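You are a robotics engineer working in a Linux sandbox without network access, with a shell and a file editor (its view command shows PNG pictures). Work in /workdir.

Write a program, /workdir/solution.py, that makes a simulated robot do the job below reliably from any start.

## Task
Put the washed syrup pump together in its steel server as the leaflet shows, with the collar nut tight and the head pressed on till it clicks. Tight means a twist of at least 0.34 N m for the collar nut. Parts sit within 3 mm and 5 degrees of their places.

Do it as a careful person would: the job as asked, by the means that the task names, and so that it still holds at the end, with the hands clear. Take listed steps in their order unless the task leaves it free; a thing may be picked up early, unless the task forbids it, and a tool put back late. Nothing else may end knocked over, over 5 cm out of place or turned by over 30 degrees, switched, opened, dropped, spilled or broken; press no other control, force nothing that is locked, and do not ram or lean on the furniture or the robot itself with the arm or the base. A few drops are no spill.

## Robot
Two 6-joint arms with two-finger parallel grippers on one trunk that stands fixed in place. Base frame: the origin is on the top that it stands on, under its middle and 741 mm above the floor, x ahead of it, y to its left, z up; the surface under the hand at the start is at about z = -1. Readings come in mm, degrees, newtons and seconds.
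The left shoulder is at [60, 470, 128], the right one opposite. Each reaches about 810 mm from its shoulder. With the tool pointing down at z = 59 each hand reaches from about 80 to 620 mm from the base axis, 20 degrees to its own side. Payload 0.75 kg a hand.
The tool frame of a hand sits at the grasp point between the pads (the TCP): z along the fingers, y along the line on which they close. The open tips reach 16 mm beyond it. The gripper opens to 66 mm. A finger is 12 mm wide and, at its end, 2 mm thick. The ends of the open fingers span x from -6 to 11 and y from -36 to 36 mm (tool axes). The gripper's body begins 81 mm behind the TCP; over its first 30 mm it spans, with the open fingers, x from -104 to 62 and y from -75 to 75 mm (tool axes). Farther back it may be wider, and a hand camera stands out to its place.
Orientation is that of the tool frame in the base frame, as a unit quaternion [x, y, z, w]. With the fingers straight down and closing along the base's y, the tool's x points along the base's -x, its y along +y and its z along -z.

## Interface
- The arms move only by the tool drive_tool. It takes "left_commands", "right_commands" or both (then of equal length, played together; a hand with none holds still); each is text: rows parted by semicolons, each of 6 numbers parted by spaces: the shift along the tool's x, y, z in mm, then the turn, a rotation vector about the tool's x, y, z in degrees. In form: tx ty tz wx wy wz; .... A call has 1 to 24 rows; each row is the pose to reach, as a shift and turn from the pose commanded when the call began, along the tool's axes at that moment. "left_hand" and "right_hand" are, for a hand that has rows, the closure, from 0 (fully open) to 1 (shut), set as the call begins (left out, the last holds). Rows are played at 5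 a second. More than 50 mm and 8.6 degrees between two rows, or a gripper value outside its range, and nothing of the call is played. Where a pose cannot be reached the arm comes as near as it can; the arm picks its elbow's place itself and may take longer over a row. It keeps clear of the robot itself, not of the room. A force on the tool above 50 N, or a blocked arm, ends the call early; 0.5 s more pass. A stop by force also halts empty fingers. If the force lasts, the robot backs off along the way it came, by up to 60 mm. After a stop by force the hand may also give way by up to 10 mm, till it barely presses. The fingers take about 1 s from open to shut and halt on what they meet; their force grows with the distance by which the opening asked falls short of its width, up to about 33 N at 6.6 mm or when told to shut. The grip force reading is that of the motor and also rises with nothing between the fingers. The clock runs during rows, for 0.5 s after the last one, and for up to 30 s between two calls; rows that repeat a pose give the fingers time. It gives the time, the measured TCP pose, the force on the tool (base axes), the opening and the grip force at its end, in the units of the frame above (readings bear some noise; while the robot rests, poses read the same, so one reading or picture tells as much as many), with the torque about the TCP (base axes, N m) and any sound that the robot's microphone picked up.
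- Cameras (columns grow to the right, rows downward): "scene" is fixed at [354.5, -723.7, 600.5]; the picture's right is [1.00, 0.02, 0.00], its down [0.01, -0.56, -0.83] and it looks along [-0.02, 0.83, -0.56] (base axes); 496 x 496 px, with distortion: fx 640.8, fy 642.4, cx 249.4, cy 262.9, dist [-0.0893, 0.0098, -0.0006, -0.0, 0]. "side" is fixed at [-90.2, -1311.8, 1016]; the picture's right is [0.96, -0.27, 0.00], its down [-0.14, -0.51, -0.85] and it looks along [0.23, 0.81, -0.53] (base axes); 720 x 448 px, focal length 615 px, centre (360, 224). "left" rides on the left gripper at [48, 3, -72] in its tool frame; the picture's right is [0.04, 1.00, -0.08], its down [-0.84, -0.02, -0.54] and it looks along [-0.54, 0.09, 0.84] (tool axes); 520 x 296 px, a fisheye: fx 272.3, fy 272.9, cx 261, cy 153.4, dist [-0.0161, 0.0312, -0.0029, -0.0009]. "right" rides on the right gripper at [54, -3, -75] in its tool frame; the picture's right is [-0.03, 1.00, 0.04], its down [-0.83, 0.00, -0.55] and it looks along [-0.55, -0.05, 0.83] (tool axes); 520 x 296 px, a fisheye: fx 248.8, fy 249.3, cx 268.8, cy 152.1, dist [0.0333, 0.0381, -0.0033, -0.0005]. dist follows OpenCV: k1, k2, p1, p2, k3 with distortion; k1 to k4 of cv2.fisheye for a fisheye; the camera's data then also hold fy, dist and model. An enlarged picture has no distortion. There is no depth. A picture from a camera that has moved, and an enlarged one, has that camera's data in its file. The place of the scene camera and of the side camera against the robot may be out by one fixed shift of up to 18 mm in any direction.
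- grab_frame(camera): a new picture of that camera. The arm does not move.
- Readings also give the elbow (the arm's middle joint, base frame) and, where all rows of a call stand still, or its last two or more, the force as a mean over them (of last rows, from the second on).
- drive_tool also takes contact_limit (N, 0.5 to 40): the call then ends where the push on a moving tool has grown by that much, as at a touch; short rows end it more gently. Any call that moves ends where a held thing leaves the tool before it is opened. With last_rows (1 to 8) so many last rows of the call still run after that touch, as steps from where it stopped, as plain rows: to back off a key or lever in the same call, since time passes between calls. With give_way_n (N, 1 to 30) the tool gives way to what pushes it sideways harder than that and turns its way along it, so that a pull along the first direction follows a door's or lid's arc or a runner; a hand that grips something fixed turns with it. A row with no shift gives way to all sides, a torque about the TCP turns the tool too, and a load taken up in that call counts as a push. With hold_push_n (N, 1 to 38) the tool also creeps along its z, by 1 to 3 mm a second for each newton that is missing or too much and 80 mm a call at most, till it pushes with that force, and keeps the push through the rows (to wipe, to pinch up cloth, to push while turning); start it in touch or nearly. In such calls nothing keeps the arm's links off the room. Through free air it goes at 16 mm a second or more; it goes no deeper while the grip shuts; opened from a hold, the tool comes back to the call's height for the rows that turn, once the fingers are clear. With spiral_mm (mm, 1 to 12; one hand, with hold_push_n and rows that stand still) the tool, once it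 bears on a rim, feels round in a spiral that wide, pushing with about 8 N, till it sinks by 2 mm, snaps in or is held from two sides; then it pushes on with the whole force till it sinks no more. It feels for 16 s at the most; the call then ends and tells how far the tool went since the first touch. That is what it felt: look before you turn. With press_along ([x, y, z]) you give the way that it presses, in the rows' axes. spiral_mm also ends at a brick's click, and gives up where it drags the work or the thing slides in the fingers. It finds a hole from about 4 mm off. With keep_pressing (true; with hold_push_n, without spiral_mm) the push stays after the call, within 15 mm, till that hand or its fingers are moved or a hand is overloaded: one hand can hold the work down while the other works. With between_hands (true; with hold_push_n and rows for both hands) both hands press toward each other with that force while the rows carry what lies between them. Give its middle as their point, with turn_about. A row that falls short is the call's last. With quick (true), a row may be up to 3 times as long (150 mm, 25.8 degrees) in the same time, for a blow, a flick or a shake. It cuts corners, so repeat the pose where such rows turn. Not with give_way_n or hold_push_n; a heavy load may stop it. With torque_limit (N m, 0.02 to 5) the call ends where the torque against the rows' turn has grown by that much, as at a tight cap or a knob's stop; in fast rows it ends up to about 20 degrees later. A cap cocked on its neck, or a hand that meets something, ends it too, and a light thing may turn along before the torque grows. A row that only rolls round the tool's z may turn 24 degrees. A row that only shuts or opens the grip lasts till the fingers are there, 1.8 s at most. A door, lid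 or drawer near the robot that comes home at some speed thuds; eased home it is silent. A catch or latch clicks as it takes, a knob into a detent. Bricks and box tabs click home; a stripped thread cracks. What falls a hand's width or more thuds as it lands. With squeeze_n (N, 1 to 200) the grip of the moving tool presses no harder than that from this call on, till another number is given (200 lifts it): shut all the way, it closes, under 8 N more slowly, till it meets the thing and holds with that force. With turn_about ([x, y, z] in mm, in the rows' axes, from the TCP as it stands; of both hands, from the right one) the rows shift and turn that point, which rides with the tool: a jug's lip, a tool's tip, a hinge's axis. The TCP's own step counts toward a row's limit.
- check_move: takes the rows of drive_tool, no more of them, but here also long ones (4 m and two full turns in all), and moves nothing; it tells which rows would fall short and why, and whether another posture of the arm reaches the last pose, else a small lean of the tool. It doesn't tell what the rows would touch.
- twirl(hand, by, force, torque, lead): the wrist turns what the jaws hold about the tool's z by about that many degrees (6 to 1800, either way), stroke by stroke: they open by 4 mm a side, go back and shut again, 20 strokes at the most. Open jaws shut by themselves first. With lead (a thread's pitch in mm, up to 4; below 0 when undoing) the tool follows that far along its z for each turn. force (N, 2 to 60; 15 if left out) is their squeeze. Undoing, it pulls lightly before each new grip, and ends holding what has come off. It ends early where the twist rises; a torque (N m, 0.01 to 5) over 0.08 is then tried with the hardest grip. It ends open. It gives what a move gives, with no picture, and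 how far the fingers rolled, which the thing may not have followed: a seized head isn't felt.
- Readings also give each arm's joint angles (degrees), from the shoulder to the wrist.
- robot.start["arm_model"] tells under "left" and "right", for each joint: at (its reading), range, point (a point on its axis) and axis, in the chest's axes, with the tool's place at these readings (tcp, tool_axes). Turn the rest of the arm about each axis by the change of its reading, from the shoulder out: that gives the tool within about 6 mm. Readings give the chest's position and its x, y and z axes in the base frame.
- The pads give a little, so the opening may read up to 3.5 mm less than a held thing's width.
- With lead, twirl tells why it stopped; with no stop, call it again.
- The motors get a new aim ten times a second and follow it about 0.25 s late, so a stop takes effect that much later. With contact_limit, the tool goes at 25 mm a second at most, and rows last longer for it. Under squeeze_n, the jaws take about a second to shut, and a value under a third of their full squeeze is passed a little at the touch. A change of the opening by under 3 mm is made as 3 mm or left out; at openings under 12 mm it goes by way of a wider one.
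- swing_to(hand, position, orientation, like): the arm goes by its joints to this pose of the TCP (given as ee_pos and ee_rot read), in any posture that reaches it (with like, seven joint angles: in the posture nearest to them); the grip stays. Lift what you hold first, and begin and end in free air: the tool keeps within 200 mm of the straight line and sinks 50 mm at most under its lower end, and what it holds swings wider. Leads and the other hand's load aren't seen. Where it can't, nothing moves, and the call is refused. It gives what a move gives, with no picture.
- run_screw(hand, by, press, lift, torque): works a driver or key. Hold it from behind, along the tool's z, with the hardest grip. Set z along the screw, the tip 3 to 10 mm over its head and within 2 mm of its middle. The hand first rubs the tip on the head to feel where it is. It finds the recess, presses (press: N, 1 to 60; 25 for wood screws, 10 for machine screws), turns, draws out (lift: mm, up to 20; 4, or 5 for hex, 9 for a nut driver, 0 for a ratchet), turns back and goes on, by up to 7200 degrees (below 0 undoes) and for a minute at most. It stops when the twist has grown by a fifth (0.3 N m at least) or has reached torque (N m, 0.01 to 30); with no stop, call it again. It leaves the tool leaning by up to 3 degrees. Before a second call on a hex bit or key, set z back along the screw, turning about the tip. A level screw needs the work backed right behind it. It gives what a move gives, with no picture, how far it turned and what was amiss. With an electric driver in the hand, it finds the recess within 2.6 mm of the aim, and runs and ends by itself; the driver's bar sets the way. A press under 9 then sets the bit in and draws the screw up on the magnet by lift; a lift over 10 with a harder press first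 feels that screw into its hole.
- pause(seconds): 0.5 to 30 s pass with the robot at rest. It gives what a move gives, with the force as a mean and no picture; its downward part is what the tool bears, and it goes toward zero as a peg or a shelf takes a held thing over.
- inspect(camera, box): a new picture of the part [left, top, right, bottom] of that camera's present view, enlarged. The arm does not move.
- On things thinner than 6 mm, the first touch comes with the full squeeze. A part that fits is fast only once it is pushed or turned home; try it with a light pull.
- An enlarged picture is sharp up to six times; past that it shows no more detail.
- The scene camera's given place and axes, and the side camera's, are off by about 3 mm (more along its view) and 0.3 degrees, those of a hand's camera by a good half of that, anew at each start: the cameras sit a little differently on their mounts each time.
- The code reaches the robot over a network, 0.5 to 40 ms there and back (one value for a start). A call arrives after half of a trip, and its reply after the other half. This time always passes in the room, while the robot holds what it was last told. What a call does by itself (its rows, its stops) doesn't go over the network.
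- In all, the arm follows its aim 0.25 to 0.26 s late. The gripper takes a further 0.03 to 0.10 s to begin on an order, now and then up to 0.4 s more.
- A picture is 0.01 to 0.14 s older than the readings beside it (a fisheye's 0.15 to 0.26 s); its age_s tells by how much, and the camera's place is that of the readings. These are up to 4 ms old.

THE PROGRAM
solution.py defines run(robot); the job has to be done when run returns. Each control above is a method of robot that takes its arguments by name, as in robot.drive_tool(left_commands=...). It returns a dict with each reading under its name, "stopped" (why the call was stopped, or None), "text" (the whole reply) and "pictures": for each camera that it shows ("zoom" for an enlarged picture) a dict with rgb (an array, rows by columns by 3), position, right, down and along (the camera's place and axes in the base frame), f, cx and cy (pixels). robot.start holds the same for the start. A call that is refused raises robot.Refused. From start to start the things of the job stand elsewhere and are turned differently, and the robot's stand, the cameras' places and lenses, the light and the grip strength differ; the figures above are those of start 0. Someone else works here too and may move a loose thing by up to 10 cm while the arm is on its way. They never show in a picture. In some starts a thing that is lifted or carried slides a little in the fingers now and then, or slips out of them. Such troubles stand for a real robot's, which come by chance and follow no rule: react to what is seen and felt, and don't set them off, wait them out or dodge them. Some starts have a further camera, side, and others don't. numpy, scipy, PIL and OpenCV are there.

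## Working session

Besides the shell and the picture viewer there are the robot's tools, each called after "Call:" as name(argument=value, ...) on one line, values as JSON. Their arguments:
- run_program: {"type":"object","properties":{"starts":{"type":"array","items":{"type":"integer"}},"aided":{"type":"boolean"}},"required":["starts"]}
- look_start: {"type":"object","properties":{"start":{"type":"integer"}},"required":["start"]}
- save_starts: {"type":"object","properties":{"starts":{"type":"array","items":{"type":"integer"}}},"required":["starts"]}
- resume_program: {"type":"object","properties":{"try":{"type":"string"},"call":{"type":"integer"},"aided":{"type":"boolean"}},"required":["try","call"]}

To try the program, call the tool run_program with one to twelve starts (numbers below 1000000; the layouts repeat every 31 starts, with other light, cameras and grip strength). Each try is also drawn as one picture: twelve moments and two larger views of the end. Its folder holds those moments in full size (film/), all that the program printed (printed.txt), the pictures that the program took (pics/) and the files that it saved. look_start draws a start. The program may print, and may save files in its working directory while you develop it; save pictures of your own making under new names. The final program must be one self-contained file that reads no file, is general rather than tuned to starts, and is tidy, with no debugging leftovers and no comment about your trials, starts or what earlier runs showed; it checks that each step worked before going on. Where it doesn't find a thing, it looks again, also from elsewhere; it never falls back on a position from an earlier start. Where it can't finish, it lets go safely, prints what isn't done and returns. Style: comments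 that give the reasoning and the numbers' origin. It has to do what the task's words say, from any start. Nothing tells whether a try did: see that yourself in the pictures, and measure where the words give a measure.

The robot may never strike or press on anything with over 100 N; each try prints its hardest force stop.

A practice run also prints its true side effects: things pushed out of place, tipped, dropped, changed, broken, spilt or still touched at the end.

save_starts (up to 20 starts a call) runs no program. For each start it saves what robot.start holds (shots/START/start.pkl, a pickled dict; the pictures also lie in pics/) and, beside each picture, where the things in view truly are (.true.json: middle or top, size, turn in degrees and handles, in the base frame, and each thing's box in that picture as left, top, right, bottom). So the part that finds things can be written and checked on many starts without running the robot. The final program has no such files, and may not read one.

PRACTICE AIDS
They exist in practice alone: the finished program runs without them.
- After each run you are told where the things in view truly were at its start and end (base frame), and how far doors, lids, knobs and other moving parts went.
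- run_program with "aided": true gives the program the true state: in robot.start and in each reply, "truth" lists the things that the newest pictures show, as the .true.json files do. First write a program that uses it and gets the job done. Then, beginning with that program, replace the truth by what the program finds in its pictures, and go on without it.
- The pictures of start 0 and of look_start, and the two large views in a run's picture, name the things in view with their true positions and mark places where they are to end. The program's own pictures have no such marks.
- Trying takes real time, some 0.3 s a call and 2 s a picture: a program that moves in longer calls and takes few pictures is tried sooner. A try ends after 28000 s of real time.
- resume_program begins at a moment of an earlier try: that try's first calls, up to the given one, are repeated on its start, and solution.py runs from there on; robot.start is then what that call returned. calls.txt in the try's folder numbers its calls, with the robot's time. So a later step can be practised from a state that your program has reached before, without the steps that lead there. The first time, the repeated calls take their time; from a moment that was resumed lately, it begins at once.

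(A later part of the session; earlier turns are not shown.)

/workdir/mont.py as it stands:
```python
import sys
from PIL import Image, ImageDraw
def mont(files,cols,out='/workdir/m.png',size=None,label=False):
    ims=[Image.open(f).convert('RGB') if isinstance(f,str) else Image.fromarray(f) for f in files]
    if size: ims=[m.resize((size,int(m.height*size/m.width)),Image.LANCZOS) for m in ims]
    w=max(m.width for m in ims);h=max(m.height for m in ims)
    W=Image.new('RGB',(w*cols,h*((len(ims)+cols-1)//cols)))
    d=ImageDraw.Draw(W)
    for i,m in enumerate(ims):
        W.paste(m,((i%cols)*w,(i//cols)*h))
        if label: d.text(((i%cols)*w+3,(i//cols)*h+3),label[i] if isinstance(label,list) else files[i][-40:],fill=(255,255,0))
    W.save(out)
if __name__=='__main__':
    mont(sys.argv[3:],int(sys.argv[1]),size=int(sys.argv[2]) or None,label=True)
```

Call:
run_program(starts=[171,174,156,157,158,160,161,163,164], aided=true)

```text
start 171: the program ran to its end; ended at 1161 s after 875 calls; force stops 0; side effects: none; picture: runs/044_start171/film.png
truly, at the start (base frame, mm): syrup server middle [393.0, 35.0, 45.0], turned 13.0 degrees; server lid middle [320.0, 347.0, 12.0], turned 25.0 degrees; pump cylinder middle [210.0, 317.0, 46.0], turned 134.0 degrees; valve ball middle [348.0, 195.0, 3.0], turned 152.0 degrees; pump spring middle [308.0, 191.0, 18.0], turned 129.0 degrees; pump plunger middle [480.0, 174.0, 47.0], turned 109.0 degrees; portion ring middle [148.0, 94.0, 4.0], turned -136.0 degrees; valve ball middle [538.0, 325.0, 3.0], turned -118.0 degrees; collar nut middle [304.0, -53.0, 8.0], turned 29.0 degrees; pump head middle [468.0, -123.0, 12.0], turned 80.0 degrees; ball rest middle [242.0, 109.0, 1.0], turned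 -87.0 degrees; scrap tray middle [271.0, -264.0, 7.0], turned -92.0 degrees; letter tile middle [221.0, 430.0, 4.0], turned -52.0 degrees; letter tile middle [289.0, 491.0, 4.0], turned -101.0 degrees; letter tile middle [377.0, 494.0, 4.0], turned 50.0 degrees; leaflet middle [679.0, 84.0, 120.0], turned -90.0 degrees
truly, at the end (base frame, mm): syrup server middle [393.0, 36.0, 45.0], turned 13.0 degrees; server lid middle [393.0, 36.0, 100.0], turned 13.0 degrees; pump cylinder middle [393.0, 37.0, 74.0], turned 126.0 degrees; valve ball middle [393.0, 36.0, 171.0], turned 141.0 degrees; pump spring middle [394.0, 38.0, 58.0], turned 100.0 degrees; pump plunger middle [393.0, 36.0, 129.0], turned 91.0 degrees; portion ring middle [394.0, 37.0, 134.0], turned -127.0 degrees; valve ball middle [393.0, 37.0, 37.0], turned -93.0 degrees; collar nut middle [393.0, 36.0, 116.0], turned 168.0 degrees; pump head middle [416.0, 42.0, 180.0], turned 102.0 degrees; letter tile middle [281.0, 564.0, 4.0], turned -70.0 degrees; letter tile middle [289.0, 491.0, 4.0], turned -101.0 degrees; letter tile middle [219.0, 625.0, 4.0], turned -89.0 degrees; letter tile middle [184.0, 520.0, 4.0], turned 51.0 degrees; letter tile middle [377.0, 494.0, 4.0], turned 50.0 degrees; letter tile middle [221.0, 430.0, 4.0], turned -52.0 degrees
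#433 None TROUBLE the nut is not where it was
DONE calls 869 cpu 132 z 88.0 off [1.5  1.35] tilt 0.2 yaw 0.2

start 174: the program ran to its end; ended at 1249 s after 938 calls; force stops 0; side effects: none; picture: runs/044_start174/film.png
truly, at the start (base frame, mm): syrup server middle [418.0, -45.0, 40.0], turned -74.0 degrees; server lid middle [172.0, 16.0, 7.0], turned -167.0 degrees; pump cylinder middle [550.0, -193.0, 41.0], turned -9.0 degrees; valve ball middle [411.0, -255.0, -1.0], turned 90.0 degrees; pump spring middle [548.0, 155.0, 13.0], turned -12.0 degrees; pump plunger middle [344.0, -243.0, 42.0], turned 56.0 degrees; portion ring middle [557.0, -130.0, -1.0], turned 48.0 degrees; valve ball middle [578.0, -26.0, -1.0], turned -94.0 degrees; collar nut middle [313.0, -169.0, 3.0], turned -180.0 degrees; pump head middle [389.0, -345.0, 7.0], turned -104.0 degrees; ball rest middle [295.0, -51.0, -4.0], turned -101.0 degrees; scrap tray middle [245.0, -458.0, 3.0], turned -71.0 degrees; letter tile middle [382.0, 293.0, -1.0], turned -124.0 degrees; letter tile middle [197.0, 308.0, -1.0], turned -121.0 degrees; leaflet middle [711.0, -115.0, 117.0], turned -86.0 degrees; letter tile middle [314.0, 359.0, -1.0], turned -76.0 degrees
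truly, at the end (base frame, mm): syrup server middle [402.0, -65.0, 40.0], turned -73.0 degrees; server lid middle [402.0, -65.0, 94.0], turned -163.0 degrees; pump cylinder middle [402.0, -64.0, 69.0], turned 12.0 degrees; valve ball middle [402.0, -64.0, 32.0], turned 161.0 degrees; pump spring middle [402.0, -65.0, 53.0], turned -74.0 degrees; pump plunger middle [402.0, -64.0, 123.0], turned 64.0 degrees; portion ring middle [402.0, -64.0, 128.0], turned 95.0 degrees; valve ball middle [402.0, -64.0, 164.0], turned -118.0 degrees; collar nut middle [402.0, -65.0, 110.0], turned 164.0 degrees; pump head middle [379.0, -71.0, 173.0], turned -73.0 degrees; letter board middle [357.0, 660.0, 1.0], turned -87.0 degrees; letter tile middle [239.0, 453.0, -1.0], turned -139.0 degrees; scrap tray middle [245.0, -458.0, 3.0], turned -71.0 degrees; letter tile middle [364.0, 448.0, -1.0], turned -74.0 degrees; letter tile middle [455.0, 466.0, -1.0], turned -66.0 degrees; letter tile middle [252.0, 361.0, -1.0], turned 5.0 degrees
#392 spring TROUBLE the left hand met something
DONE calls 933 cpu 183 z 87.8 off [-0.03  0.93] tilt 0.1 yaw -0.3

start 156: the program ran to its end; ended at 588 s after 541 calls; force stops 0; side effects: none; picture: runs/044_start156/film.png
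truly, at the start (base frame, mm): syrup server middle [380.0, 27.0, 40.0], turned -94.0 degrees; server lid middle [262.0, 212.0, 7.0], turned 71.0 degrees; pump cylinder middle [151.0, 67.0, 41.0], turned 124.0 degrees; valve ball middle [467.0, 64.0, -2.0], turned 101.0 degrees; pump spring middle [485.0, 14.0, 13.0], turned -146.0 degrees; pump plunger middle [356.0, -70.0, 42.0], turned -155.0 degrees; portion ring middle [394.0, -159.0, -1.0], turned -157.0 degrees; valve ball middle [532.0, -165.0, -2.0], turned -71.0 degrees; collar nut middle [434.0, 180.0, 3.0], turned 147.0 degrees; pump head middle [265.0, -170.0, 6.0], turned 53.0 degrees; ball rest middle [261.0, -4.0, -4.0], turned -88.0 degrees; letter tile middle [247.0, 334.0, -1.0], turned -39.0 degrees; letter tile middle [333.0, 357.0, -1.0], turned -85.0 degrees; letter tile middle [231.0, 399.0, -1.0], turned 18.0 degrees; scrap tray middle [239.0, -375.0, 4.0], turned -122.0 degrees; leaflet middle [638.0, 121.0, 136.0], turned -82.0 degrees
truly, at the end (base frame, mm): syrup server middle [380.0, 27.0, 40.0], turned -94.0 degrees; server lid middle [380.0, 28.0, 95.0], turned 86.0 degrees; pump cylinder middle [380.0, 28.0, 70.0], turned 145.0 degrees; valve ball middle [467.0, 64.0, -2.0], turned 101.0 degrees; pump spring middle [485.0, 14.0, 13.0], turned -146.0 degrees; pump plunger middle [356.0, -70.0, 42.0], turned -155.0 degrees; portion ring middle [394.0, -159.0, -1.0], turned -157.0 degrees; valve ball middle [380.0, 28.0, 32.0], turned -43.0 degrees; collar nut middle [434.0, 180.0, 3.0], turned 147.0 degrees; pump head middle [265.0, -170.0, 6.0], turned 53.0 degrees; letter tile middle [250.0, 502.0, -1.0], turned -105.0 degrees; letter tile middle [330.0, 505.0, -1.0], turned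 -84.0 degrees; letter tile middle [305.0, 442.0, -1.0], turned -87.0 degrees; letter tile middle [407.0, 531.0, -1.0], turned -59.0 degrees; letter tile middle [373.0, 432.0, -1.0], turned 39.0 degrees; letter tile middle [231.0, 399.0, -1.0], turned 18.0 degrees
missing ['spring', 'outlet ball']
Not done: spring, plunger, nut, ring, outlet ball, head (the spring cannot be found).

start 157: the program ran to its end; ended at 877 s after 695 calls; force stops 0; side effects: pump nut is still touched; picture: runs/044_start157/film.png
truly, at the start (base frame, mm): syrup server middle [459.0, -240.0, 42.0], turned 91.0 degrees; server lid middle [345.0, -117.0, 10.0], turned 26.0 degrees; pump cylinder middle [221.0, -71.0, 43.0], turned -74.0 degrees; valve ball middle [210.0, -313.0, 1.0], turned 83.0 degrees; pump spring middle [425.0, 123.0, 16.0], turned -12.0 degrees; pump plunger middle [196.0, -175.0, 44.0], turned 166.0 degrees; portion ring middle [358.0, -388.0, 2.0], turned 130.0 degrees; valve ball middle [161.0, -253.0, 1.0], turned -53.0 degrees; collar nut middle [470.0, -59.0, 6.0], turned -171.0 degrees; pump head middle [259.0, -288.0, 9.0], turned -30.0 degrees; letter tile middle [229.0, 133.0, 3.0], turned -33.0 degrees; letter tile middle [313.0, 166.0, 3.0], turned -34.0 degrees; ball rest middle [245.0, -185.0, -1.0], turned 93.0 degrees; letter tile middle [364.0, 241.0, 3.0], turned -25.0 degrees; letter tile middle [265.0, 256.0, 3.0], turned -87.0 degrees; letter tile middle [151.0, 242.0, 3.0], turned -9.0 degrees
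truly, at the end (base frame, mm): syrup server middle [459.0, -242.0, 42.0], turned 91.0 degrees; server lid middle [460.0, -243.0, 95.0], turned 1.0 degrees; pump cylinder middle [499.0, -241.0, 109.0], turned -1.0 degrees; valve ball middle [500.0, -272.0, 102.0], turned 74.0 degrees; pump spring middle [499.0, -256.0, 106.0], turned -1.0 degrees; pump plunger middle [456.0, -245.0, 62.0], turned 176.0 degrees; portion ring middle [358.0, -388.0, 2.0], turned 130.0 degrees; valve ball middle [161.0, -253.0, 1.0], turned -53.0 degrees; collar nut middle [278.0, -570.0, 288.0], turned 104.0 degrees; pump head middle [259.0, -288.0, 9.0], turned -30.0 degrees; scrap tray middle [235.0, -549.0, 7.0], turned -103.0 degrees; letter board middle [366.0, 566.0, 4.0], turned -32.0 degrees; leaflet middle [565.0, -633.0, 131.0], turned -73.0 degrees; letter tile middle [388.0, 369.0, 3.0], turned -121.0 degrees; letter tile middle [319.0, 325.0, 3.0], turned -53.0 degrees; letter tile middle [179.0, 304.0, 3.0], turned -117.0 degrees
The spring shows neither in its seat nor on the table; it is taken to be in.
#612 nut TROUBLE the server is not where it was
#647 None TROUBLE the nut is not where it was
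#654 None TROUBLE the nut is not where it was
#661 None TROUBLE the nut is not where it was
#668 None TROUBLE the nut is not where it was
#675 None TROUBLE the nut is not where it was
#682 None TROUBLE the nut is not where it was
Not done: nut, ring, outlet ball, head (the nut is not where it was).

start 158: the program ran to its end; ended at 998 s after 734 calls; force stops 0; side effects: none; picture: runs/044_start158/film.png
truly, at the start (base frame, mm): syrup server middle [407.0, -51.0, 44.0], turned -80.0 degrees; server lid middle [373.0, 96.0, 10.0], turned -76.0 degrees; pump cylinder middle [353.0, -237.0, 45.0], turned -154.0 degrees; valve ball middle [539.0, -107.0, 1.0], turned 84.0 degrees; pump spring middle [445.0, 238.0, 16.0], turned 17.0 degrees; pump plunger middle [235.0, -153.0, 46.0], turned 123.0 degrees; portion ring middle [422.0, -210.0, 1.0], turned -88.0 degrees; valve ball middle [290.0, -244.0, 1.0], turned 97.0 degrees; collar nut middle [175.0, -18.0, 6.0], turned 17.0 degrees; pump head middle [115.0, -205.0, 9.0], turned -51.0 degrees; ball rest middle [290.0, -85.0, -2.0], turned 110.0 degrees; letter tile middle [322.0, 276.0, 2.0], turned -111.0 degrees; letter tile middle [210.0, 273.0, 2.0], turned -109.0 degrees; letter tile middle [424.0, 310.0, 2.0], turned 53.0 degrees; letter tile middle [373.0, 364.0, 2.0], turned -109.0 degrees; scrap tray middle [302.0, -449.0, 6.0], turned -112.0 degrees
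truly, at the end (base frame, mm): syrup server middle [407.0, -51.0, 44.0], turned -81.0 degrees; server lid middle [407.0, -52.0, 101.0], turned -81.0 degrees; pump cylinder middle [407.0, -52.0, 74.0], turned -142.0 degrees; pump spring middle [406.0, -52.0, 57.0], turned -12.0 degrees; pump plunger middle [406.0, -52.0, 131.0], turned 111.0 degrees; portion ring middle [406.0, -53.0, 136.0], turned -74.0 degrees; collar nut middle [407.0, -52.0, 117.0], turned 96.0 degrees; pump head middle [382.0, -56.0, 183.0], turned -81.0 degrees; scrap tray middle [302.0, -449.0, 6.0], turned -112.0 degrees; letter board middle [383.0, 673.0, 3.0], turned -103.0 degrees; letter tile middle [295.0, 424.0, 2.0], turned -77.0 degrees; letter tile middle [410.0, 421.0, 2.0], turned -66.0 degrees; letter tile middle [209.0, 368.0, 2.0], turned -20.0 degrees; letter tile middle [373.0, 364.0, 2.0], turned -109.0 degrees; letter tile middle [486.0, 441.0, 2.0], turned -80.0 degrees; leaflet middle [617.0, -542.0, 122.0], turned -104.0 degrees
DONE calls 729 cpu 102 z 88.2 off [-0.34 -0.68] tilt 1.3 yaw 0.7

start 160: the program ran to its end; ended at 1278 s after 900 calls; force stops 0; side effects: none; picture: runs/044_start160/film.png
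truly, at the start (base frame, mm): syrup server middle [243.0, -392.0, 40.0], turned 89.0 degrees; server lid middle [140.0, -49.0, 7.0], turned -3.0 degrees; pump cylinder middle [368.0, -25.0, 41.0], turned 155.0 degrees; valve ball middle [497.0, -202.0, -2.0], turned 160.0 degrees; pump spring middle [291.0, 33.0, 13.0], turned -4.0 degrees; pump plunger middle [406.0, -379.0, 42.0], turned -110.0 degrees; portion ring middle [136.0, -210.0, -1.0], turned -179.0 degrees; valve ball middle [446.0, -248.0, -2.0], turned 70.0 degrees; collar nut middle [389.0, -305.0, 3.0], turned 34.0 degrees; pump head middle [386.0, -482.0, 6.0], turned -145.0 degrees; letter board middle [366.0, 471.0, 1.0], turned -156.0 degrees; letter tile middle [438.0, 303.0, -1.0], turned -43.0 degrees; letter tile middle [300.0, 271.0, -1.0], turned -88.0 degrees; letter tile middle [541.0, 254.0, -1.0], turned -140.0 degrees; ball rest middle [271.0, -194.0, -4.0], turned -149.0 degrees; letter tile middle [351.0, 201.0, -1.0], turned -140.0 degrees
truly, at the end (base frame, mm): syrup server middle [230.0, -414.0, 40.0], turned 83.0 degrees; server lid middle [231.0, -413.0, 95.0], turned -7.0 degrees; pump cylinder middle [231.0, -413.0, 69.0], turned 120.0 degrees; pump spring middle [231.0, -413.0, 53.0], turned -60.0 degrees; pump plunger middle [231.0, -413.0, 124.0], turned -109.0 degrees; portion ring middle [231.0, -413.0, 129.0], turned 124.0 degrees; collar nut middle [231.0, -413.0, 111.0], turned -107.0 degrees; pump head middle [207.0, -410.0, 175.0], turned -96.0 degrees; letter board middle [366.0, 471.0, 1.0], turned -156.0 degrees; scrap tray middle [143.0, -629.0, 3.0], turned -85.0 degrees; leaflet middle [505.0, -746.0, 116.0], turned -107.0 degrees; letter tile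 middle [300.0, 271.0, -1.0], turned -88.0 degrees; letter tile middle [438.0, 303.0, -1.0], turned -43.0 degrees
#60 None TROUBLE the lid was moved
#217 lid TROUBLE the lid does not go in
DONE calls 895 cpu 128 z 88.2 off [0.95 0.5 ] tilt 0.9 yaw 0.3

start 161: the program ran to its end; ended at 1042 s after 759 calls; force stops 0; side effects: none; picture: runs/044_start161/film.png
truly, at the start (base frame, mm): syrup server middle [416.0, -204.0, 43.0], turned -78.0 degrees; server lid middle [285.0, 200.0, 9.0], turned -1.0 degrees; pump cylinder middle [439.0, -37.0, 44.0], turned -106.0 degrees; valve ball middle [284.0, -303.0, 1.0], turned -89.0 degrees; pump spring middle [456.0, 229.0, 16.0], turned 146.0 degrees; pump plunger middle [226.0, 48.0, 45.0], turned 72.0 degrees; portion ring middle [224.0, -265.0, 1.0], turned -176.0 degrees; valve ball middle [501.0, -94.0, 1.0], turned 75.0 degrees; collar nut middle [391.0, -353.0, 5.0], turned -83.0 degrees; pump head middle [324.0, 63.0, 9.0], turned -164.0 degrees; ball rest middle [267.0, -64.0, -2.0], turned -86.0 degrees; scrap tray middle [298.0, -401.0, 5.0], turned -62.0 degrees; letter tile middle [344.0, 315.0, 2.0], turned -40.0 degrees; letter tile middle [268.0, 333.0, 2.0], turned -134.0 degrees; leaflet middle [678.0, -65.0, 128.0], turned -90.0 degrees; leaflet middle [554.0, -539.0, 128.0], turned -90.0 degrees
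truly, at the end (base frame, mm): syrup server middle [421.0, -202.0, 43.0], turned -90.0 degrees; server lid middle [421.0, -202.0, 98.0], turned -90.0 degrees; pump cylinder middle [421.0, -203.0, 72.0], turned -135.0 degrees; valve ball middle [421.0, -203.0, 34.0], turned 140.0 degrees; pump spring middle [421.0, -201.0, 56.0], turned 23.0 degrees; pump plunger middle [421.0, -203.0, 128.0], turned 39.0 degrees; portion ring middle [422.0, -202.0, 132.0], turned 170.0 degrees; valve ball middle [421.0, -203.0, 170.0], turned 19.0 degrees; collar nut middle [421.0, -202.0, 114.0], turned 47.0 degrees; pump head middle [421.0, -179.0, 179.0], turned -179.0 degrees; letter tile middle [324.0, 466.0, 2.0], turned -77.0 degrees; letter tile middle [210.0, 465.0, 2.0], turned -129.0 degrees; letter tile middle [253.0, 419.0, 2.0], turned -35.0 degrees; letter board middle [352.0, 703.0, 2.0], turned -89.0 degrees; scrap tray middle [298.0, -401.0, 5.0], turned -62.0 degrees; letter tile middle [419.0, 458.0, 2.0], turned -54.0 degrees
DONE calls 754 cpu 130 z 87.8 off [ 0.66 -0.24] tilt 0.5 yaw 0.3

start 163: the program ran to its end; ended at 1499 s after 1102 calls; force stops 0; side effects: none; picture: runs/044_start163/film.png
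truly, at the start (base frame, mm): syrup server middle [377.0, -50.0, 42.0], turned -91.0 degrees; server lid middle [237.0, 138.0, 10.0], turned -176.0 degrees; pump cylinder middle [438.0, -226.0, 43.0], turned -163.0 degrees; valve ball middle [189.0, -69.0, 1.0], turned -82.0 degrees; pump spring middle [395.0, 242.0, 16.0], turned 56.0 degrees; pump plunger middle [430.0, 154.0, 44.0], turned -102.0 degrees; portion ring middle [464.0, -28.0, 2.0], turned 40.0 degrees; valve ball middle [92.0, -66.0, 1.0], turned 68.0 degrees; collar nut middle [365.0, -234.0, 6.0], turned -129.0 degrees; pump head middle [107.0, 6.0, 9.0], turned -99.0 degrees; scrap tray middle [215.0, -372.0, 7.0], turned -117.0 degrees; letter tile middle [269.0, 293.0, 2.0], turned -93.0 degrees; ball rest middle [258.0, -62.0, -1.0], turned -62.0 degrees; letter tile middle [290.0, 355.0, 2.0], turned -80.0 degrees; letter tile middle [412.0, 372.0, 2.0], turned 0.0 degrees; leaflet middle [496.0, -517.0, 119.0], turned -55.0 degrees
truly, at the end (base frame, mm): syrup server middle [365.0, 32.0, 42.0], turned -115.0 degrees; server lid middle [366.0, 32.0, 96.0], turned 155.0 degrees; pump cylinder middle [365.0, 32.0, 71.0], turned -124.0 degrees; valve ball middle [365.0, 32.0, 34.0], turned -122.0 degrees; pump spring middle [366.0, 30.0, 55.0], turned 4.0 degrees; pump plunger middle [366.0, 32.0, 125.0], turned -143.0 degrees; portion ring middle [365.0, 32.0, 129.0], turned -18.0 degrees; valve ball middle [366.0, 32.0, 165.0], turned 45.0 degrees; collar nut middle [366.0, 32.0, 112.0], turned -8.0 degrees; pump head middle [205.0, -6.0, 9.0], turned -170.0 degrees; letter tile middle [210.0, 552.0, 2.0], turned -35.0 degrees; leaflet middle [496.0, -517.0, 119.0], turned -55.0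 degrees; letter tile middle [342.0, 496.0, 2.0], turned -44.0 degrees; letter tile middle [316.0, 423.0, 2.0], turned -91.0 degrees; letter tile middle [433.0, 491.0, 2.0], turned -60.0 degrees; letter tile middle [214.0, 369.0, 2.0], turned 33.0 degrees
#989 head TROUBLE stopped in row 6 (left hand): the held thing left the tool; the commanded pose is now the 
Not done: head (the head cannot be found).

start 164: the program ran to its end; ended at 1200 s after 872 calls; force stops 0; side effects: none; picture: runs/044_start164/film.png
truly, at the start (base frame, mm): syrup server middle [404.0, -166.0, 41.0], turned 116.0 degrees; server lid middle [348.0, 72.0, 8.0], turned 87.0 degrees; pump cylinder middle [388.0, -61.0, 42.0], turned 29.0 degrees; valve ball middle [494.0, 17.0, 0.0], turned 125.0 degrees; pump spring middle [296.0, -32.0, 15.0], turned -83.0 degrees; pump plunger middle [475.0, 164.0, 43.0], turned 90.0 degrees; portion ring middle [155.0, -242.0, 1.0], turned -99.0 degrees; valve ball middle [164.0, 121.0, 0.0], turned 164.0 degrees; collar nut middle [109.0, -46.0, 5.0], turned 113.0 degrees; pump head middle [286.0, -286.0, 8.0], turned -104.0 degrees; letter tile middle [393.0, 442.0, 1.0], turned -102.0 degrees; letter tile middle [322.0, 395.0, 1.0], turned -77.0 degrees; letter tile middle [465.0, 378.0, 1.0], turned -144.0 degrees; letter tile middle [394.0, 329.0, 1.0], turned -27.0 degrees; scrap tray middle [216.0, -396.0, 4.0], turned -84.0 degrees; letter board middle [395.0, 645.0, 2.0], turned -94.0 degrees
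truly, at the end (base frame, mm): syrup server middle [404.0, -165.0, 41.0], turned 114.0 degrees; server lid middle [404.0, -165.0, 95.0], turned 114.0 degrees; pump cylinder middle [404.0, -165.0, 70.0], turned -32.0 degrees; valve ball middle [404.0, -165.0, 164.0], turned 127.0 degrees; pump spring middle [402.0, -165.0, 54.0], turned -78.0 degrees; pump plunger middle [404.0, -165.0, 124.0], turned 44.0 degrees; portion ring middle [404.0, -165.0, 128.0], turned -124.0 degrees; valve ball middle [404.0, -165.0, 33.0], turned 42.0 degrees; collar nut middle [404.0, -165.0, 111.0], turned 107.0 degrees; pump head middle [382.0, -175.0, 173.0], turned -66.0 degrees; leaflet middle [516.0, -579.0, 117.0], turned -108.0 degrees; letter tile middle [213.0, 445.0, 1.0], turned -41.0 degrees; letter board middle [395.0, 645.0, 2.0], turned -94.0 degrees; letter tile middle [393.0, 442.0, 1.0], turned -102.0 degrees; letter tile middle [322.0, 395.0, 1.0], turned -77.0 degrees; scrap tray middle [216.0, -396.0, 4.0], turned -84.0 degrees
#62 None TROUBLE the lid is not where it was
#217 lid TROUBLE the lid does not go in
DONE calls 867 cpu 156 z 87.9 off [0.47 0.47] tilt 0.6 yaw 0.0
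```

```bash
cd /workdir && grep -E "confirm.*(spring|outlet)|CK|find" runs/044_start156/dev.txt | cut -c1-140 | head -50; python3 mont.py 2 760 runs/044_start156/relief.png runs/044_start156/pics/000_scene.png
```

```text
  #14 confirm scene spring 1  score 0.78 err 369 share 0.23 n 224 sur 0.7 False
  #15 confirm scene spring 1  score 0.74 err 382 share 0.21 n 224 sur 1.7 False
  #16 confirm scene spring 1  score 0.73 err 449 share 0.17 n 224 sur 0.7 False
  #17 confirm scene spring 1  score 0.71 err 506 share 0.20 n 224 sur 1.2 False
  #19 confirm scene outlet_ball 1  score 0.73 err 362 share 0.58 n 64 sur 0.2 False
  #20 confirm scene outlet_ball 1  score 0.72 err 453 share 0.67 n 64 sur 1.8 False
  #21 confirm scene outlet_ball 1  score 0.68 err 451 share 0.30 n 64 sur 0.5 False
  #22 confirm scene outlet_ball 1  score 0.67 err 461 share 0.19 n 64 sur 0.8 False
  #28 confirm left spring 1  score 0.70 err 454 share 0.17 n 224 sur 2.8 False
  #29 confirm left spring 1  score 0.69 err 510 share 0.13 n 224 sur 1.3 False
  #30 confirm left spring 1  score 0.68 err 538 share 0.15 n 224 sur 0.1 False
  #31 confirm left spring 1  score 0.67 err 416 share 0.14 n 224 sur 0.6 False
  #32 confirm left outlet_ball 1  score 0.71 err 358 share 0.20 n 64 sur 0.9 False
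  #33 confirm left outlet_ball 1  score 0.65 err 352 share 0.27 n 64 sur 0.4 False
  #34 confirm left outlet_ball 1  score 0.62 err 446 share 0.25 n 64 sur 0.3 False
  #35 confirm left outlet_ball 1  score 0.61 err 490 share 0.33 n 64 sur 1.7 False
  #39 confirm left spring 1  score 0.70 err 451 share 0.12 n 224 sur 1.5 False
  #40 confirm left spring 1  score 0.69 err 373 share 0.24 n 224 sur 0.1 False
  #41 confirm left spring 1  score 0.67 err 464 share 0.16 n 224 sur 0.7 False
  #42 confirm left spring 1  score 0.66 err 526 share 0.16 n 224 sur 1.8 False
  #43 confirm left outlet_ball 1  score 0.81 err 14 share 0.44 n 64 sur 0.4 False
  #44 confirm left outlet_ball 1  score 0.76 err 46 share 0.45 n 64 sur 1.8 False
  #45 confirm left outlet_ball 1  score 0.69 err 30 share 0.36 n 64 sur 1.5 False
  #46 confirm left outlet_ball 1  score 0.66 err 192 share 0.37 n 38 sur 2.3 False
  #50 confirm left spring 1  score 0.69 err 22 share 0.56 n 224 sur 1.9 False
  #51 confirm left spring 1  score 0.60 err 497 share 0.21 n 224 sur 1.7 False
  #52 confirm left outlet_ball 1  score 0.76 err 12 share 0.58 n 64 sur 0.6 False
  #53 confirm left outlet_ball 1  score 0.75 err 77 share 0.42 n 64 sur 0.9 False
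  #54 confirm left outlet_ball 1  score 0.72 err 49 share 0.41 n 64 sur 1.0 False
  #55 confirm left outlet_ball 1  score 0.71 err 35 share 0.45 n 64 sur 1.4 False
  #59 confirm left spring 1  score 0.69 err 13 share 0.53 n 219 sur 0.7 False
  #60 confirm left spring 1  score 0.59 err 599 share 0.22 n 224 sur 1.7 False
  #61 confirm left spring 1  score 0.57 err 590 share 0.18 n 224 sur 2.0 False
  #62 confirm left spring 1  score 0.57 err 460 share 0.13 n 224 sur 1.3 False
  #63 confirm left outlet_ball 1  score 0.72 err 17 share 0.58 n 64 sur 1.0 False
  #64 confirm left outlet_ball 1  score 0.68 err 50 share 0.39 n 64 sur 3.1 False
  #65 confirm left outlet_ball 1  score 0.65 err 441 share 0.58 n 64 sur 2.9 False
  #66 confirm left outlet_ball 1  score 0.65 err 117 share 0.39 n 64 sur 1.1 False
  #70 confirm left spring 1  score 0.68 err 371 share 0.18 n 179 sur 0.6 False
  #71 confirm left spring 1  score 0.61 err 400 share 0.21 n 132 sur 0.5 False
  #72 confirm left spring 1  score 0.61 err 448 share 0.14 n 224 sur 1.2 False
  #73 confirm left spring 1  score 0.61 err 454 share 0.12 n 224 sur 2.0 False
  #74 confirm left outlet_ball 1  score 0.68 err 358 share 0.29 n 34 sur 1.8 False
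  #75 confirm left outlet_ball 1  score 0.67 err 309 share 0.20 n 64 sur 0.5 False
  #76 confirm left outlet_ball 1  score 0.66 err 358 share 0.27 n 64 sur 0.8 False
  #77 confirm left outlet_ball 1  score 0.65 err 195 share 0.28 n 64 sur 1.6 False
  #86 confirm right spring 1  score 0.76 err 670 share 0.21 n 224 sur 0.4 False
  #87 confirm right spring 1  score 0.58 err 633 share 0.14 n 120 sur 2.8 False
  #88 confirm right spring 1  score 0.57 err 143 share 0.14 n 224 sur 0.8 False
  #89 confirm right spring 1  score 0.55 err 110 share 0.15 n 131 sur 1.4 False
```

```bash
cd /workdir && sed -n '1,/^class Eyes/p' src/p6_find.py
```

```text
# ---------------------------------------------------------------------------------------------
# Looking: finding the parts, and what else stands on the table
# ---------------------------------------------------------------------------------------------

# Each shape's colour, and points of it that show that colour however it is turned.
LOOKS = {
    "server": ("dark", circle(30, 97, 8)), "closed": ("plain", circle(45, 100, 12)),
    "lid": ("plain", circle(45, 10, 12)), "cylinder": ("plain", np.linspace(10 * UP, 95 * UP, 8)),
    "ball": ("busy", circle(3, 6.35, 6)), "spring": ("busy", np.vstack([circle(8, 12, 5), circle(8, 32, 5)])),
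    "plunger": ("plain", np.linspace(5 * UP, 95 * UP, 8)), "nut": ("dark", circle(19, 22, 8)),
    "ring": ("red", circle(11, 12, 8)), "head": ("orange", circle(14, 28, 8)),
}
# Plain parts come first: they correct the camera's place, and their pixels need no other explanation.
PLAIN_PARTS = ("server", "head", "ring", "nut", "lid", "cylinder", "plunger")
FAINT_PARTS = ("spring", "inlet ball", "outlet ball")


class View:
    """A whole picture of a camera, with its pixels sorted by colour.

    Colours count against the green table's own, which takes out the camera's cast.
    """

    def __init__(self, scene, picture, table_tone=None):
        self.scene, self.picture = scene, picture
        blurred = cv2.GaussianBlur(picture.rgb.astype(np.float32), (0, 0), 1.0)
        red, green, blue = np.log(blurred + 4).transpose(2, 0, 1)
        tones = np.dstack([red - green, blue - green, green])
        self.table_tone = self.commonest_green(tones) if table_tone is None else table_tone
        redder, bluer, lighter = (tones - self.table_tone).transpose(2, 0, 1)
        # Grey and white things are about 0.12 redder than the table. Mirrors show by contrast alone.
        contrast = cv2.morphologyEx(green, cv2.MORPH_GRADIENT, np.ones((3, 3)))
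        self.table = ((abs(redder) < 0.055) & (abs(bluer) < 0.08) & (lighter > -0.7) & (contrast < 0.09)
                      & (blurred.min(axis=2) < 240))
        plain = ~self.table & (abs(redder - 0.1) < 0.22) & (abs(bluer - 0.05) < 0.3)
        self.colours = {"plain": plain, "dark": plain & (lighter < -0.2), "pale": plain & (lighter > -0.3),
                        "busy": plain & (contrast > 0.06), "red": (redder > 0.35) & (bluer > -0.3),
                        "orange": (redder > 0.18) & (bluer < -0.1)}

    def commonest_green(self, tones):
        points = table_grid((100, -400), (450, 400), 8, self.scene.table).reshape(-1, 3)
        pixels = self.pixels(points[~self.scene.hidden(self.picture, points)])
        tones = self.picture.lookup(tones, pixels[self.picture.holds(pixels)])
        return np.median(tones[tones[:, 0] <= np.percentile(tones[:, 0], 60)], axis=0)

    def pixels(self, points):
        return self.picture.project(apply(inverse(self.scene.eye(self.picture)), points))

    def shows(self, mask, points):
        pixels = self.pixels(points)
        return self.picture.holds(pixels, 1) & self.picture.lookup(mask, pixels)

    def likely_spots(self, name, mask, body, around):
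        """Free spots on the table at which these points of a part's body would show in the mask."""
        scene, shape = self.scene, shape_of(name)
        spots = table_grid((50, -640), (700, 640), np.clip(shape.radius / 8, 1.5, 4), scene.table).reshape(-1, 3)
        spots = spots[self.shows(mask, spots + body[0]) | self.shows(mask, spots + body[len(body) // 2])]
        spots = spots[self.shows(mask, spots[:, None] + body).mean(axis=1) > 0.6]
        for other, parent in scene.parent.items():
            if parent == "table" and other != name:
                apart = norm(spots - scene.pose(other)[:3, 3], axis=1)
                spots = spots[apart > 0.9 * (shape.girth + shape_of(other).girth)]
        # A part printed on a leaflet has no table round it.
        spots = spots[self.shows(self.table, spots[:, None] + around).mean(axis=1) > 0.15]
        return spots[~scene.hidden(self.picture, spots + body.mean(axis=0), scene.stack(name))]

    def outline_scores(self, shape, spots, pose):
        """For a part in this pose at each of some nearby spots, how much of its outline lies on edges."""
        scale, eye, middle = self.scene.scale, self.scene.eye(self.picture), spots.mean(axis=0)
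        points, tangents, _ = shape.edges(apply(inverse(pose), eye[:3, 3] - middle) / scale)
        every = slice(None, None, len(points) // 60 + 1)
        points, tangents = apply(pose, scale * points[every]), tangents[every] @ pose[:3, :3].T
        normals = self.picture.normals(apply(inverse(eye), middle + points), tangents @ eye[:3, :3])
        pixels = self.picture.project(apply(inverse(eye), spots[:, None] + points))
        return (self.picture.holds(pixels)
                * np.exp(-0.5 * (self.picture.edge_distance(pixels, normals) / 1.5) ** 2)).mean(axis=1)

    def best_poses(self, shape, candidates):
        """The four likeliest (score, pose) from candidates: a pose, its spots and how well their colours suit."""
        found, best = [], []
        for pose, spots, merit in candidates:
            tiles = np.floor(spots[:, :2] / 60) @ (1, 100)   # within a tile the same edges show
            for tile in np.unique(tiles):
                near = spots[tiles == tile]
                scores = 0.4 * merit[tiles == tile] + 0.6 * self.outline_scores(shape, near, pose)
                found += [(scores[k], shifted(pose, near[k])) for k in np.argsort(-scores)[:40] if scores[k] > 0.55]
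        for score, pose in sorted(found, key=lambda pair: -pair[0]):
            if len(best) < 4 and all(norm((pose - other)[:3, 3]) > 2 * shape.girth for _, other in best):
                best.append((score, pose))
        return best

    def merit(self, mask, spots, body, around):
        """For a part at each spot, how much of its body shows in the mask, and how much round it is table."""
        return (self.shows(mask, spots[:, None] + body).mean(axis=1)
                + self.shows(self.table, spots[:, None] + around).mean(axis=1)) / 2

    def standing(self, name):
        """Where a part seems to stand."""
        kind = "closed" if len(self.scene.stack(name)) > 1 else name.split()[-1]
        shape, mask, body = SHAPES[kind], self.colours[LOOKS[kind][0]], self.scene.scale * LOOKS[kind][1]
        around = circle(shape.girth + 8, 0, 16)
        spots = self.likely_spots(name, mask, body, around)
        merit = self.merit(mask, spots, body, around)
        yaws = range(0, shape.period, 5) if shape.period and name in PLAIN_PARTS else [0]
        return self.best_poses(shape, [(frame(rot_z(yaw)), spots, merit) for yaw in yaws])

    def lying(self, name, clutter):
        """Where a part seems to lie on its side. The bulk of the other things is left out, since some look like it."""
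        shape, mask, rest = SHAPES[name], self.colours[LOOKS[name][0]], toppled(name, self.scene.scale)
        beside = [(0, side * (shape.girth + 6), z) for side in (1, -1) for z in np.linspace(0, shape.height, 6)]
        middle = circle(shape.girth / 2, TOPPLED[name][1], 8)
        spots = self.likely_spots(name, mask, middle, circle(shape.height / 2 + 8, 0, 16))
        spots, candidates = spots[clutter.distance(spots) > -10], []
        for yaw in range(0, 360, 6):
            pose = frame(rot_z(yaw)) @ rest
            merit = self.merit(mask, spots, apply(pose, LOOKS[name][1]), apply(pose, beside))
            candidates.append((pose, spots[merit > 0.68], merit[merit > 0.68]))
        return self.best_poses(shape, candidates)


def widened(cells, steps):
    """A mask grown by that many cells, or shrunk if they are below zero."""
    if steps < 0:
        return ~widened(~cells, -steps)
    return cv2.distanceTransform(np.uint8(~cells), cv2.DIST_L2, 5) <= steps


class Relief:
    """The height of all that stands on the table besides the pump's parts."""

    CELL, LOW, HIGH = 5.0, (0, -760), (860, 760)
    SMALL, TALL = 110, 295   # no other thing, and no leaflet, is higher
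    SLANT = 17.0             # a leaflet's face leans back by this much

    def __init__(self, scene, views):
        self.grid = grid = table_grid(self.LOW, self.HIGH, self.CELL, scene.table)
        bare = np.any([view.shows(view.table, grid) for view in views], axis=0)
        covered, pale = np.zeros_like(bare), np.zeros(bare.shape)
        for view in views:
            explained = widened(scene.hidden(view.picture, grid.reshape(-1, 3)).reshape(bare.shape), 2.5)
            covered |= view.shows(~view.table, grid) & ~explained & ~bare
            # Glare makes a coloured thing pale in a view or two, so pale takes 2 in 5 views.
            mask = view.colours["pale"]
            pale += ~explained * (0.6 * view.shows(mask, grid) - 0.4 * view.shows(~mask, grid))
        covered &= widened(widened(covered, -1), 1.5)   # specks are deep shadow
        # A thing is no higher than the lowest line of sight that passes over it to the table.
        levels = np.arange(self.CELL, self.SMALL + 1, self.CELL)
        columns = grid[covered][:, None] + levels[:, None] * UP
        clear = np.any([view.shows(view.table, columns) for view in views], axis=0)
        clear[:, -1] = True
        self.heights = np.zeros(bare.shape)
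        self.heights[covered] = levels[clear.argmax(axis=1)]
        # Only a leaflet covers a pale patch 150 mm wide. Its corners lie 21 cells from that core.
        core = widened(widened(widened((pale > 0) & ~bare, 4), -4) & ~bare, -15) & (grid[..., 0] > 350)
        self.raise_leaflets(widened(core, 24) & widened(widened(~bare, -1.5), 2.5) & ~bare, bare)
        self.clear(scene)

    def raise_leaflets(self, cells, bare):
        """They stand upright all round, but slant back from a straight side of over 300 mm."""
        points, border = self.grid[cells], self.grid[cells & np.roll(bare, 1, axis=0)]
        heights = np.full(len(points), float(self.TALL))
        for _ in range(3):
            sides = []
            for yaw in np.arange(-70, 70, 0.5):
                depths = border @ rot_z(yaw)[:, 0]
                on_line = abs(depths[:, None] - depths) < self.CELL
                sides += [(row.sum(), yaw, row) for row in on_line[np.argsort(on_line.sum(axis=1))[-1:]]]
            if not sides:
                break
            _, yaw, on_line = max(sides, key=lambda side: side[0])
            side, local = border[on_line] @ rot_z(yaw), points @ rot_z(yaw)
            border = border[~on_line]
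            if len(np.unique(side[:, 1] // 10)) > 30:
                depths = local[:, 0] - side[:, 0].mean() + self.CELL
                behind = (depths > -self.CELL) & (abs(local[:, 1, None] - side[:, 1]).min(axis=1) < 30)
                heights[behind] = np.clip(depths[behind] / np.tan(np.radians(self.SLANT)), 10, heights[behind])
        self.heights[cells] = heights

    def clear(self, scene):
        """Leave out the parts that are known by now, and work out the distances."""
        for name, parent in scene.parent.items():
            if parent == "table":
                local = apply(inverse(scene.pose(name)), self.grid.reshape(-1, 3)) / scene.scale
                gaps = np.min([shape_of(name).distance(local + z * UP) for z in (8, 20)], axis=0)
                self.heights[gaps.reshape(self.heights.shape) < 9] = 0
        solid = self.heights[..., None] > np.arange(0, self.TALL + 70, self.CELL)
        self.field = self.CELL * np.where(solid, 0.5 - distance_transform_edt(solid),
                                          distance_transform_edt(~solid) - 0.5).astype(np.float32)

    def distance(self, points):
        return map_coordinates(self.field, ((points - self.grid[0, 0]) / self.CELL).T, order=1, mode="nearest")


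class Eyes:
```

View /workdir/m.png

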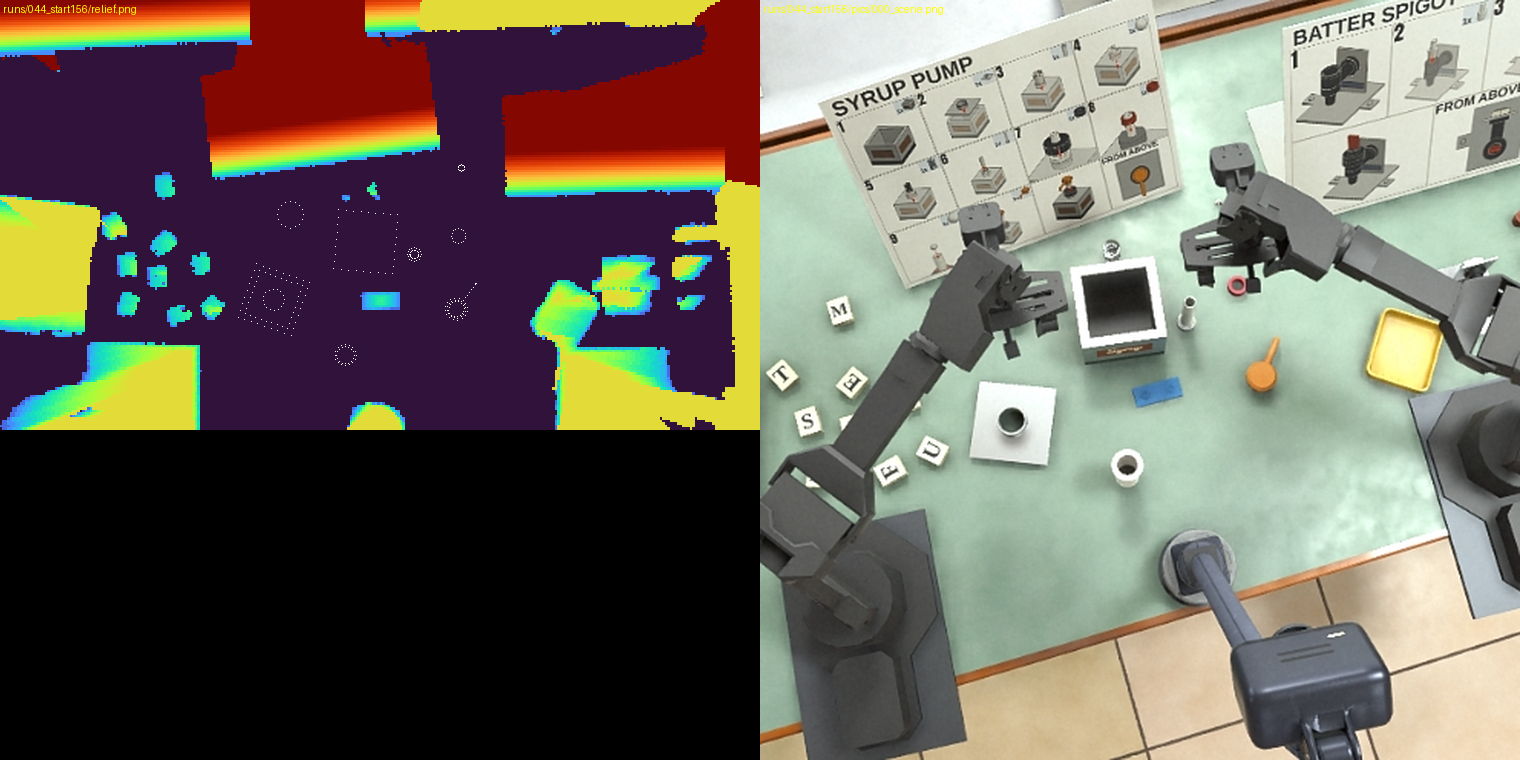

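```bash
cd /workdir && grep -E "confirm" runs/044_start156/dev.txt | awk '{for(i=1;i<=NF;i++) if($i=="err" && $(i+1)<30) print}' | cut -c1-110 | head -70; grep -n "SURE" src/*.py | cut -c1-160
```

```text
  #7 confirm scene server 1  score 0.71 err 6 share 0.93 n 331 sur 1.3 True
  #8 confirm scene head 1  score 0.73 err 4 share 0.98 n 171 sur 0.9 True
  #9 confirm scene ring 1  score 0.80 err 10 share 0.89 n 122 sur 0.2 True
  #10 confirm scene nut 1  score 0.79 err 12 share 0.97 n 148 sur 0.8 True
  #11 confirm scene lid 1  score 0.75 err 9 share 0.95 n 278 sur 1.9 True
  #12 confirm scene cylinder 1  score 0.81 err 8 share 0.78 n 189 sur 1.3 True
  #13 confirm scene plunger 1  score 0.78 err 11 share 0.91 n 216 sur 0.3 True
  #18 confirm scene inlet_ball 1  score 0.90 err 19 share 0.89 n 64 sur 0.5 True
  #27 confirm left head 0  score 0.59 err 18 share 0.93 n 184 sur 2.0 True
  #43 confirm left outlet_ball 1  score 0.81 err 14 share 0.44 n 64 sur 0.4 False
  #50 confirm left spring 1  score 0.69 err 22 share 0.56 n 224 sur 1.9 False
  #52 confirm left outlet_ball 1  score 0.76 err 12 share 0.58 n 64 sur 0.6 False
  #59 confirm left spring 1  score 0.69 err 13 share 0.53 n 219 sur 0.7 False
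  #63 confirm left outlet_ball 1  score 0.72 err 17 share 0.58 n 64 sur 1.0 False
  #84 confirm right head 0  score 0.62 err 4 share 0.91 n 114 sur 1.0 True
  #85 confirm right cylinder 0  score 0.83 err 18 share 0.84 n 227 sur 2.2 True
  #106 confirm right spring 1  score 0.70 err 10 share 0.54 n 224 sur 1.3 False
  #111 confirm right outlet_ball 1  score 0.75 err 1 share 0.58 n 64 sur 0.9 False
  #117 confirm right spring 1  score 0.65 err 21 share 0.49 n 183 sur 2.8 False
  #315 confirm scene spring 1 lying score 0.74 err 5 share 0.44 n 172 sur 2.2 False
  #316 confirm scene spring 1 lying score 0.74 err 8 share 0.42 n 205 sur 1.7 False
  #338 confirm left spring 1 lying score 0.70 err 11 share 0.42 n 224 sur 3.2 False
  #339 confirm left spring 1 lying score 0.67 err 6 share 0.44 n 224 sur 2.3 False
  #341 confirm left spring 1 lying score 0.65 err 11 share 0.26 n 175 sur 1.9 False
  #345 confirm left spring 1  score 0.69 err 5 share 0.58 n 224 sur 0.4 False
  #347 confirm left spring 1 lying score 0.73 err 6 share 0.45 n 224 sur 1.1 False
  #348 confirm left spring 1 lying score 0.71 err 7 share 0.44 n 224 sur 1.7 False
  #350 confirm left spring 1 lying score 0.59 err 7 share 0.20 n 175 sur 2.9 False
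  #354 confirm left spring 1  score 0.60 err 7 share 0.48 n 208 sur 1.1 False
  #358 confirm left spring 1 lying score 0.71 err 7 share 0.47 n 194 sur 1.7 False
  #359 confirm left spring 1 lying score 0.68 err 8 share 0.45 n 205 sur 1.4 False
  #397 confirm right spring 1  score 0.68 err 6 share 0.51 n 224 sur 1.4 False
  #400 confirm right spring 1 lying score 0.79 err 15 share 0.43 n 224 sur 1.2 False
  #401 confirm right spring 1 lying score 0.74 err 13 share 0.47 n 224 sur 1.7 False
  #412 confirm right spring 1 lying score 0.71 err 5 share 0.44 n 165 sur 1.4 False
  #414 confirm right spring 1 lying score 0.70 err 7 share 0.41 n 173 sur 1.3 False
  #431 confirm scene spring 1 lying score 0.74 err 8 share 0.45 n 176 sur 2.4 False
  #432 confirm scene spring 1 lying score 0.74 err 6 share 0.40 n 173 sur 2.3 False
  #463 confirm left spring 1  score 0.74 err 13 share 0.59 n 224 sur 2.3 False
  #467 confirm left spring 1 lying score 0.77 err 9 share 0.43 n 224 sur 1.7 False
  #468 confirm left spring 1 lying score 0.73 err 10 share 0.40 n 224 sur 3.1 False
  #469 confirm left spring 1 lying score 0.68 err 26 share 0.34 n 219 sur 2.6 False
  #470 confirm left spring 1 lying score 0.67 err 15 share 0.27 n 166 sur 2.5 False
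  #478 confirm left spring 1 lying score 0.64 err 19 share 0.44 n 93 sur 1.8 False
  #509 confirm right spring 1  score 0.66 err 14 share 0.54 n 224 sur 1.8 False
  #510 confirm right spring 1  score 0.63 err 13 share 0.54 n 224 sur 3.2 False
  #512 confirm right spring 1 lying score 0.81 err 4 share 0.41 n 224 sur 0.9 False
  #513 confirm right spring 1 lying score 0.78 err 17 share 0.41 n 224 sur 0.8 False
  #515 confirm right spring 1 lying score 0.72 err 26 share 0.36 n 224 sur 2.6 False
src/p2_shapes.py:19:    SURE = 0.6      # share of the outline that has to show: the part gives 0.7 up, others under 0.45
src/p2_shapes.py:135:    SURE = 0.47
src/p3_filter.py:22:        self.fair = bool(samples >= 20 and share >= 0.75 * shape.SURE and surprise < 5)
src/p3_filter.py:23:        self.sure = bool(samples >= 50 and share >= shape.SURE and surprise < 5)
```

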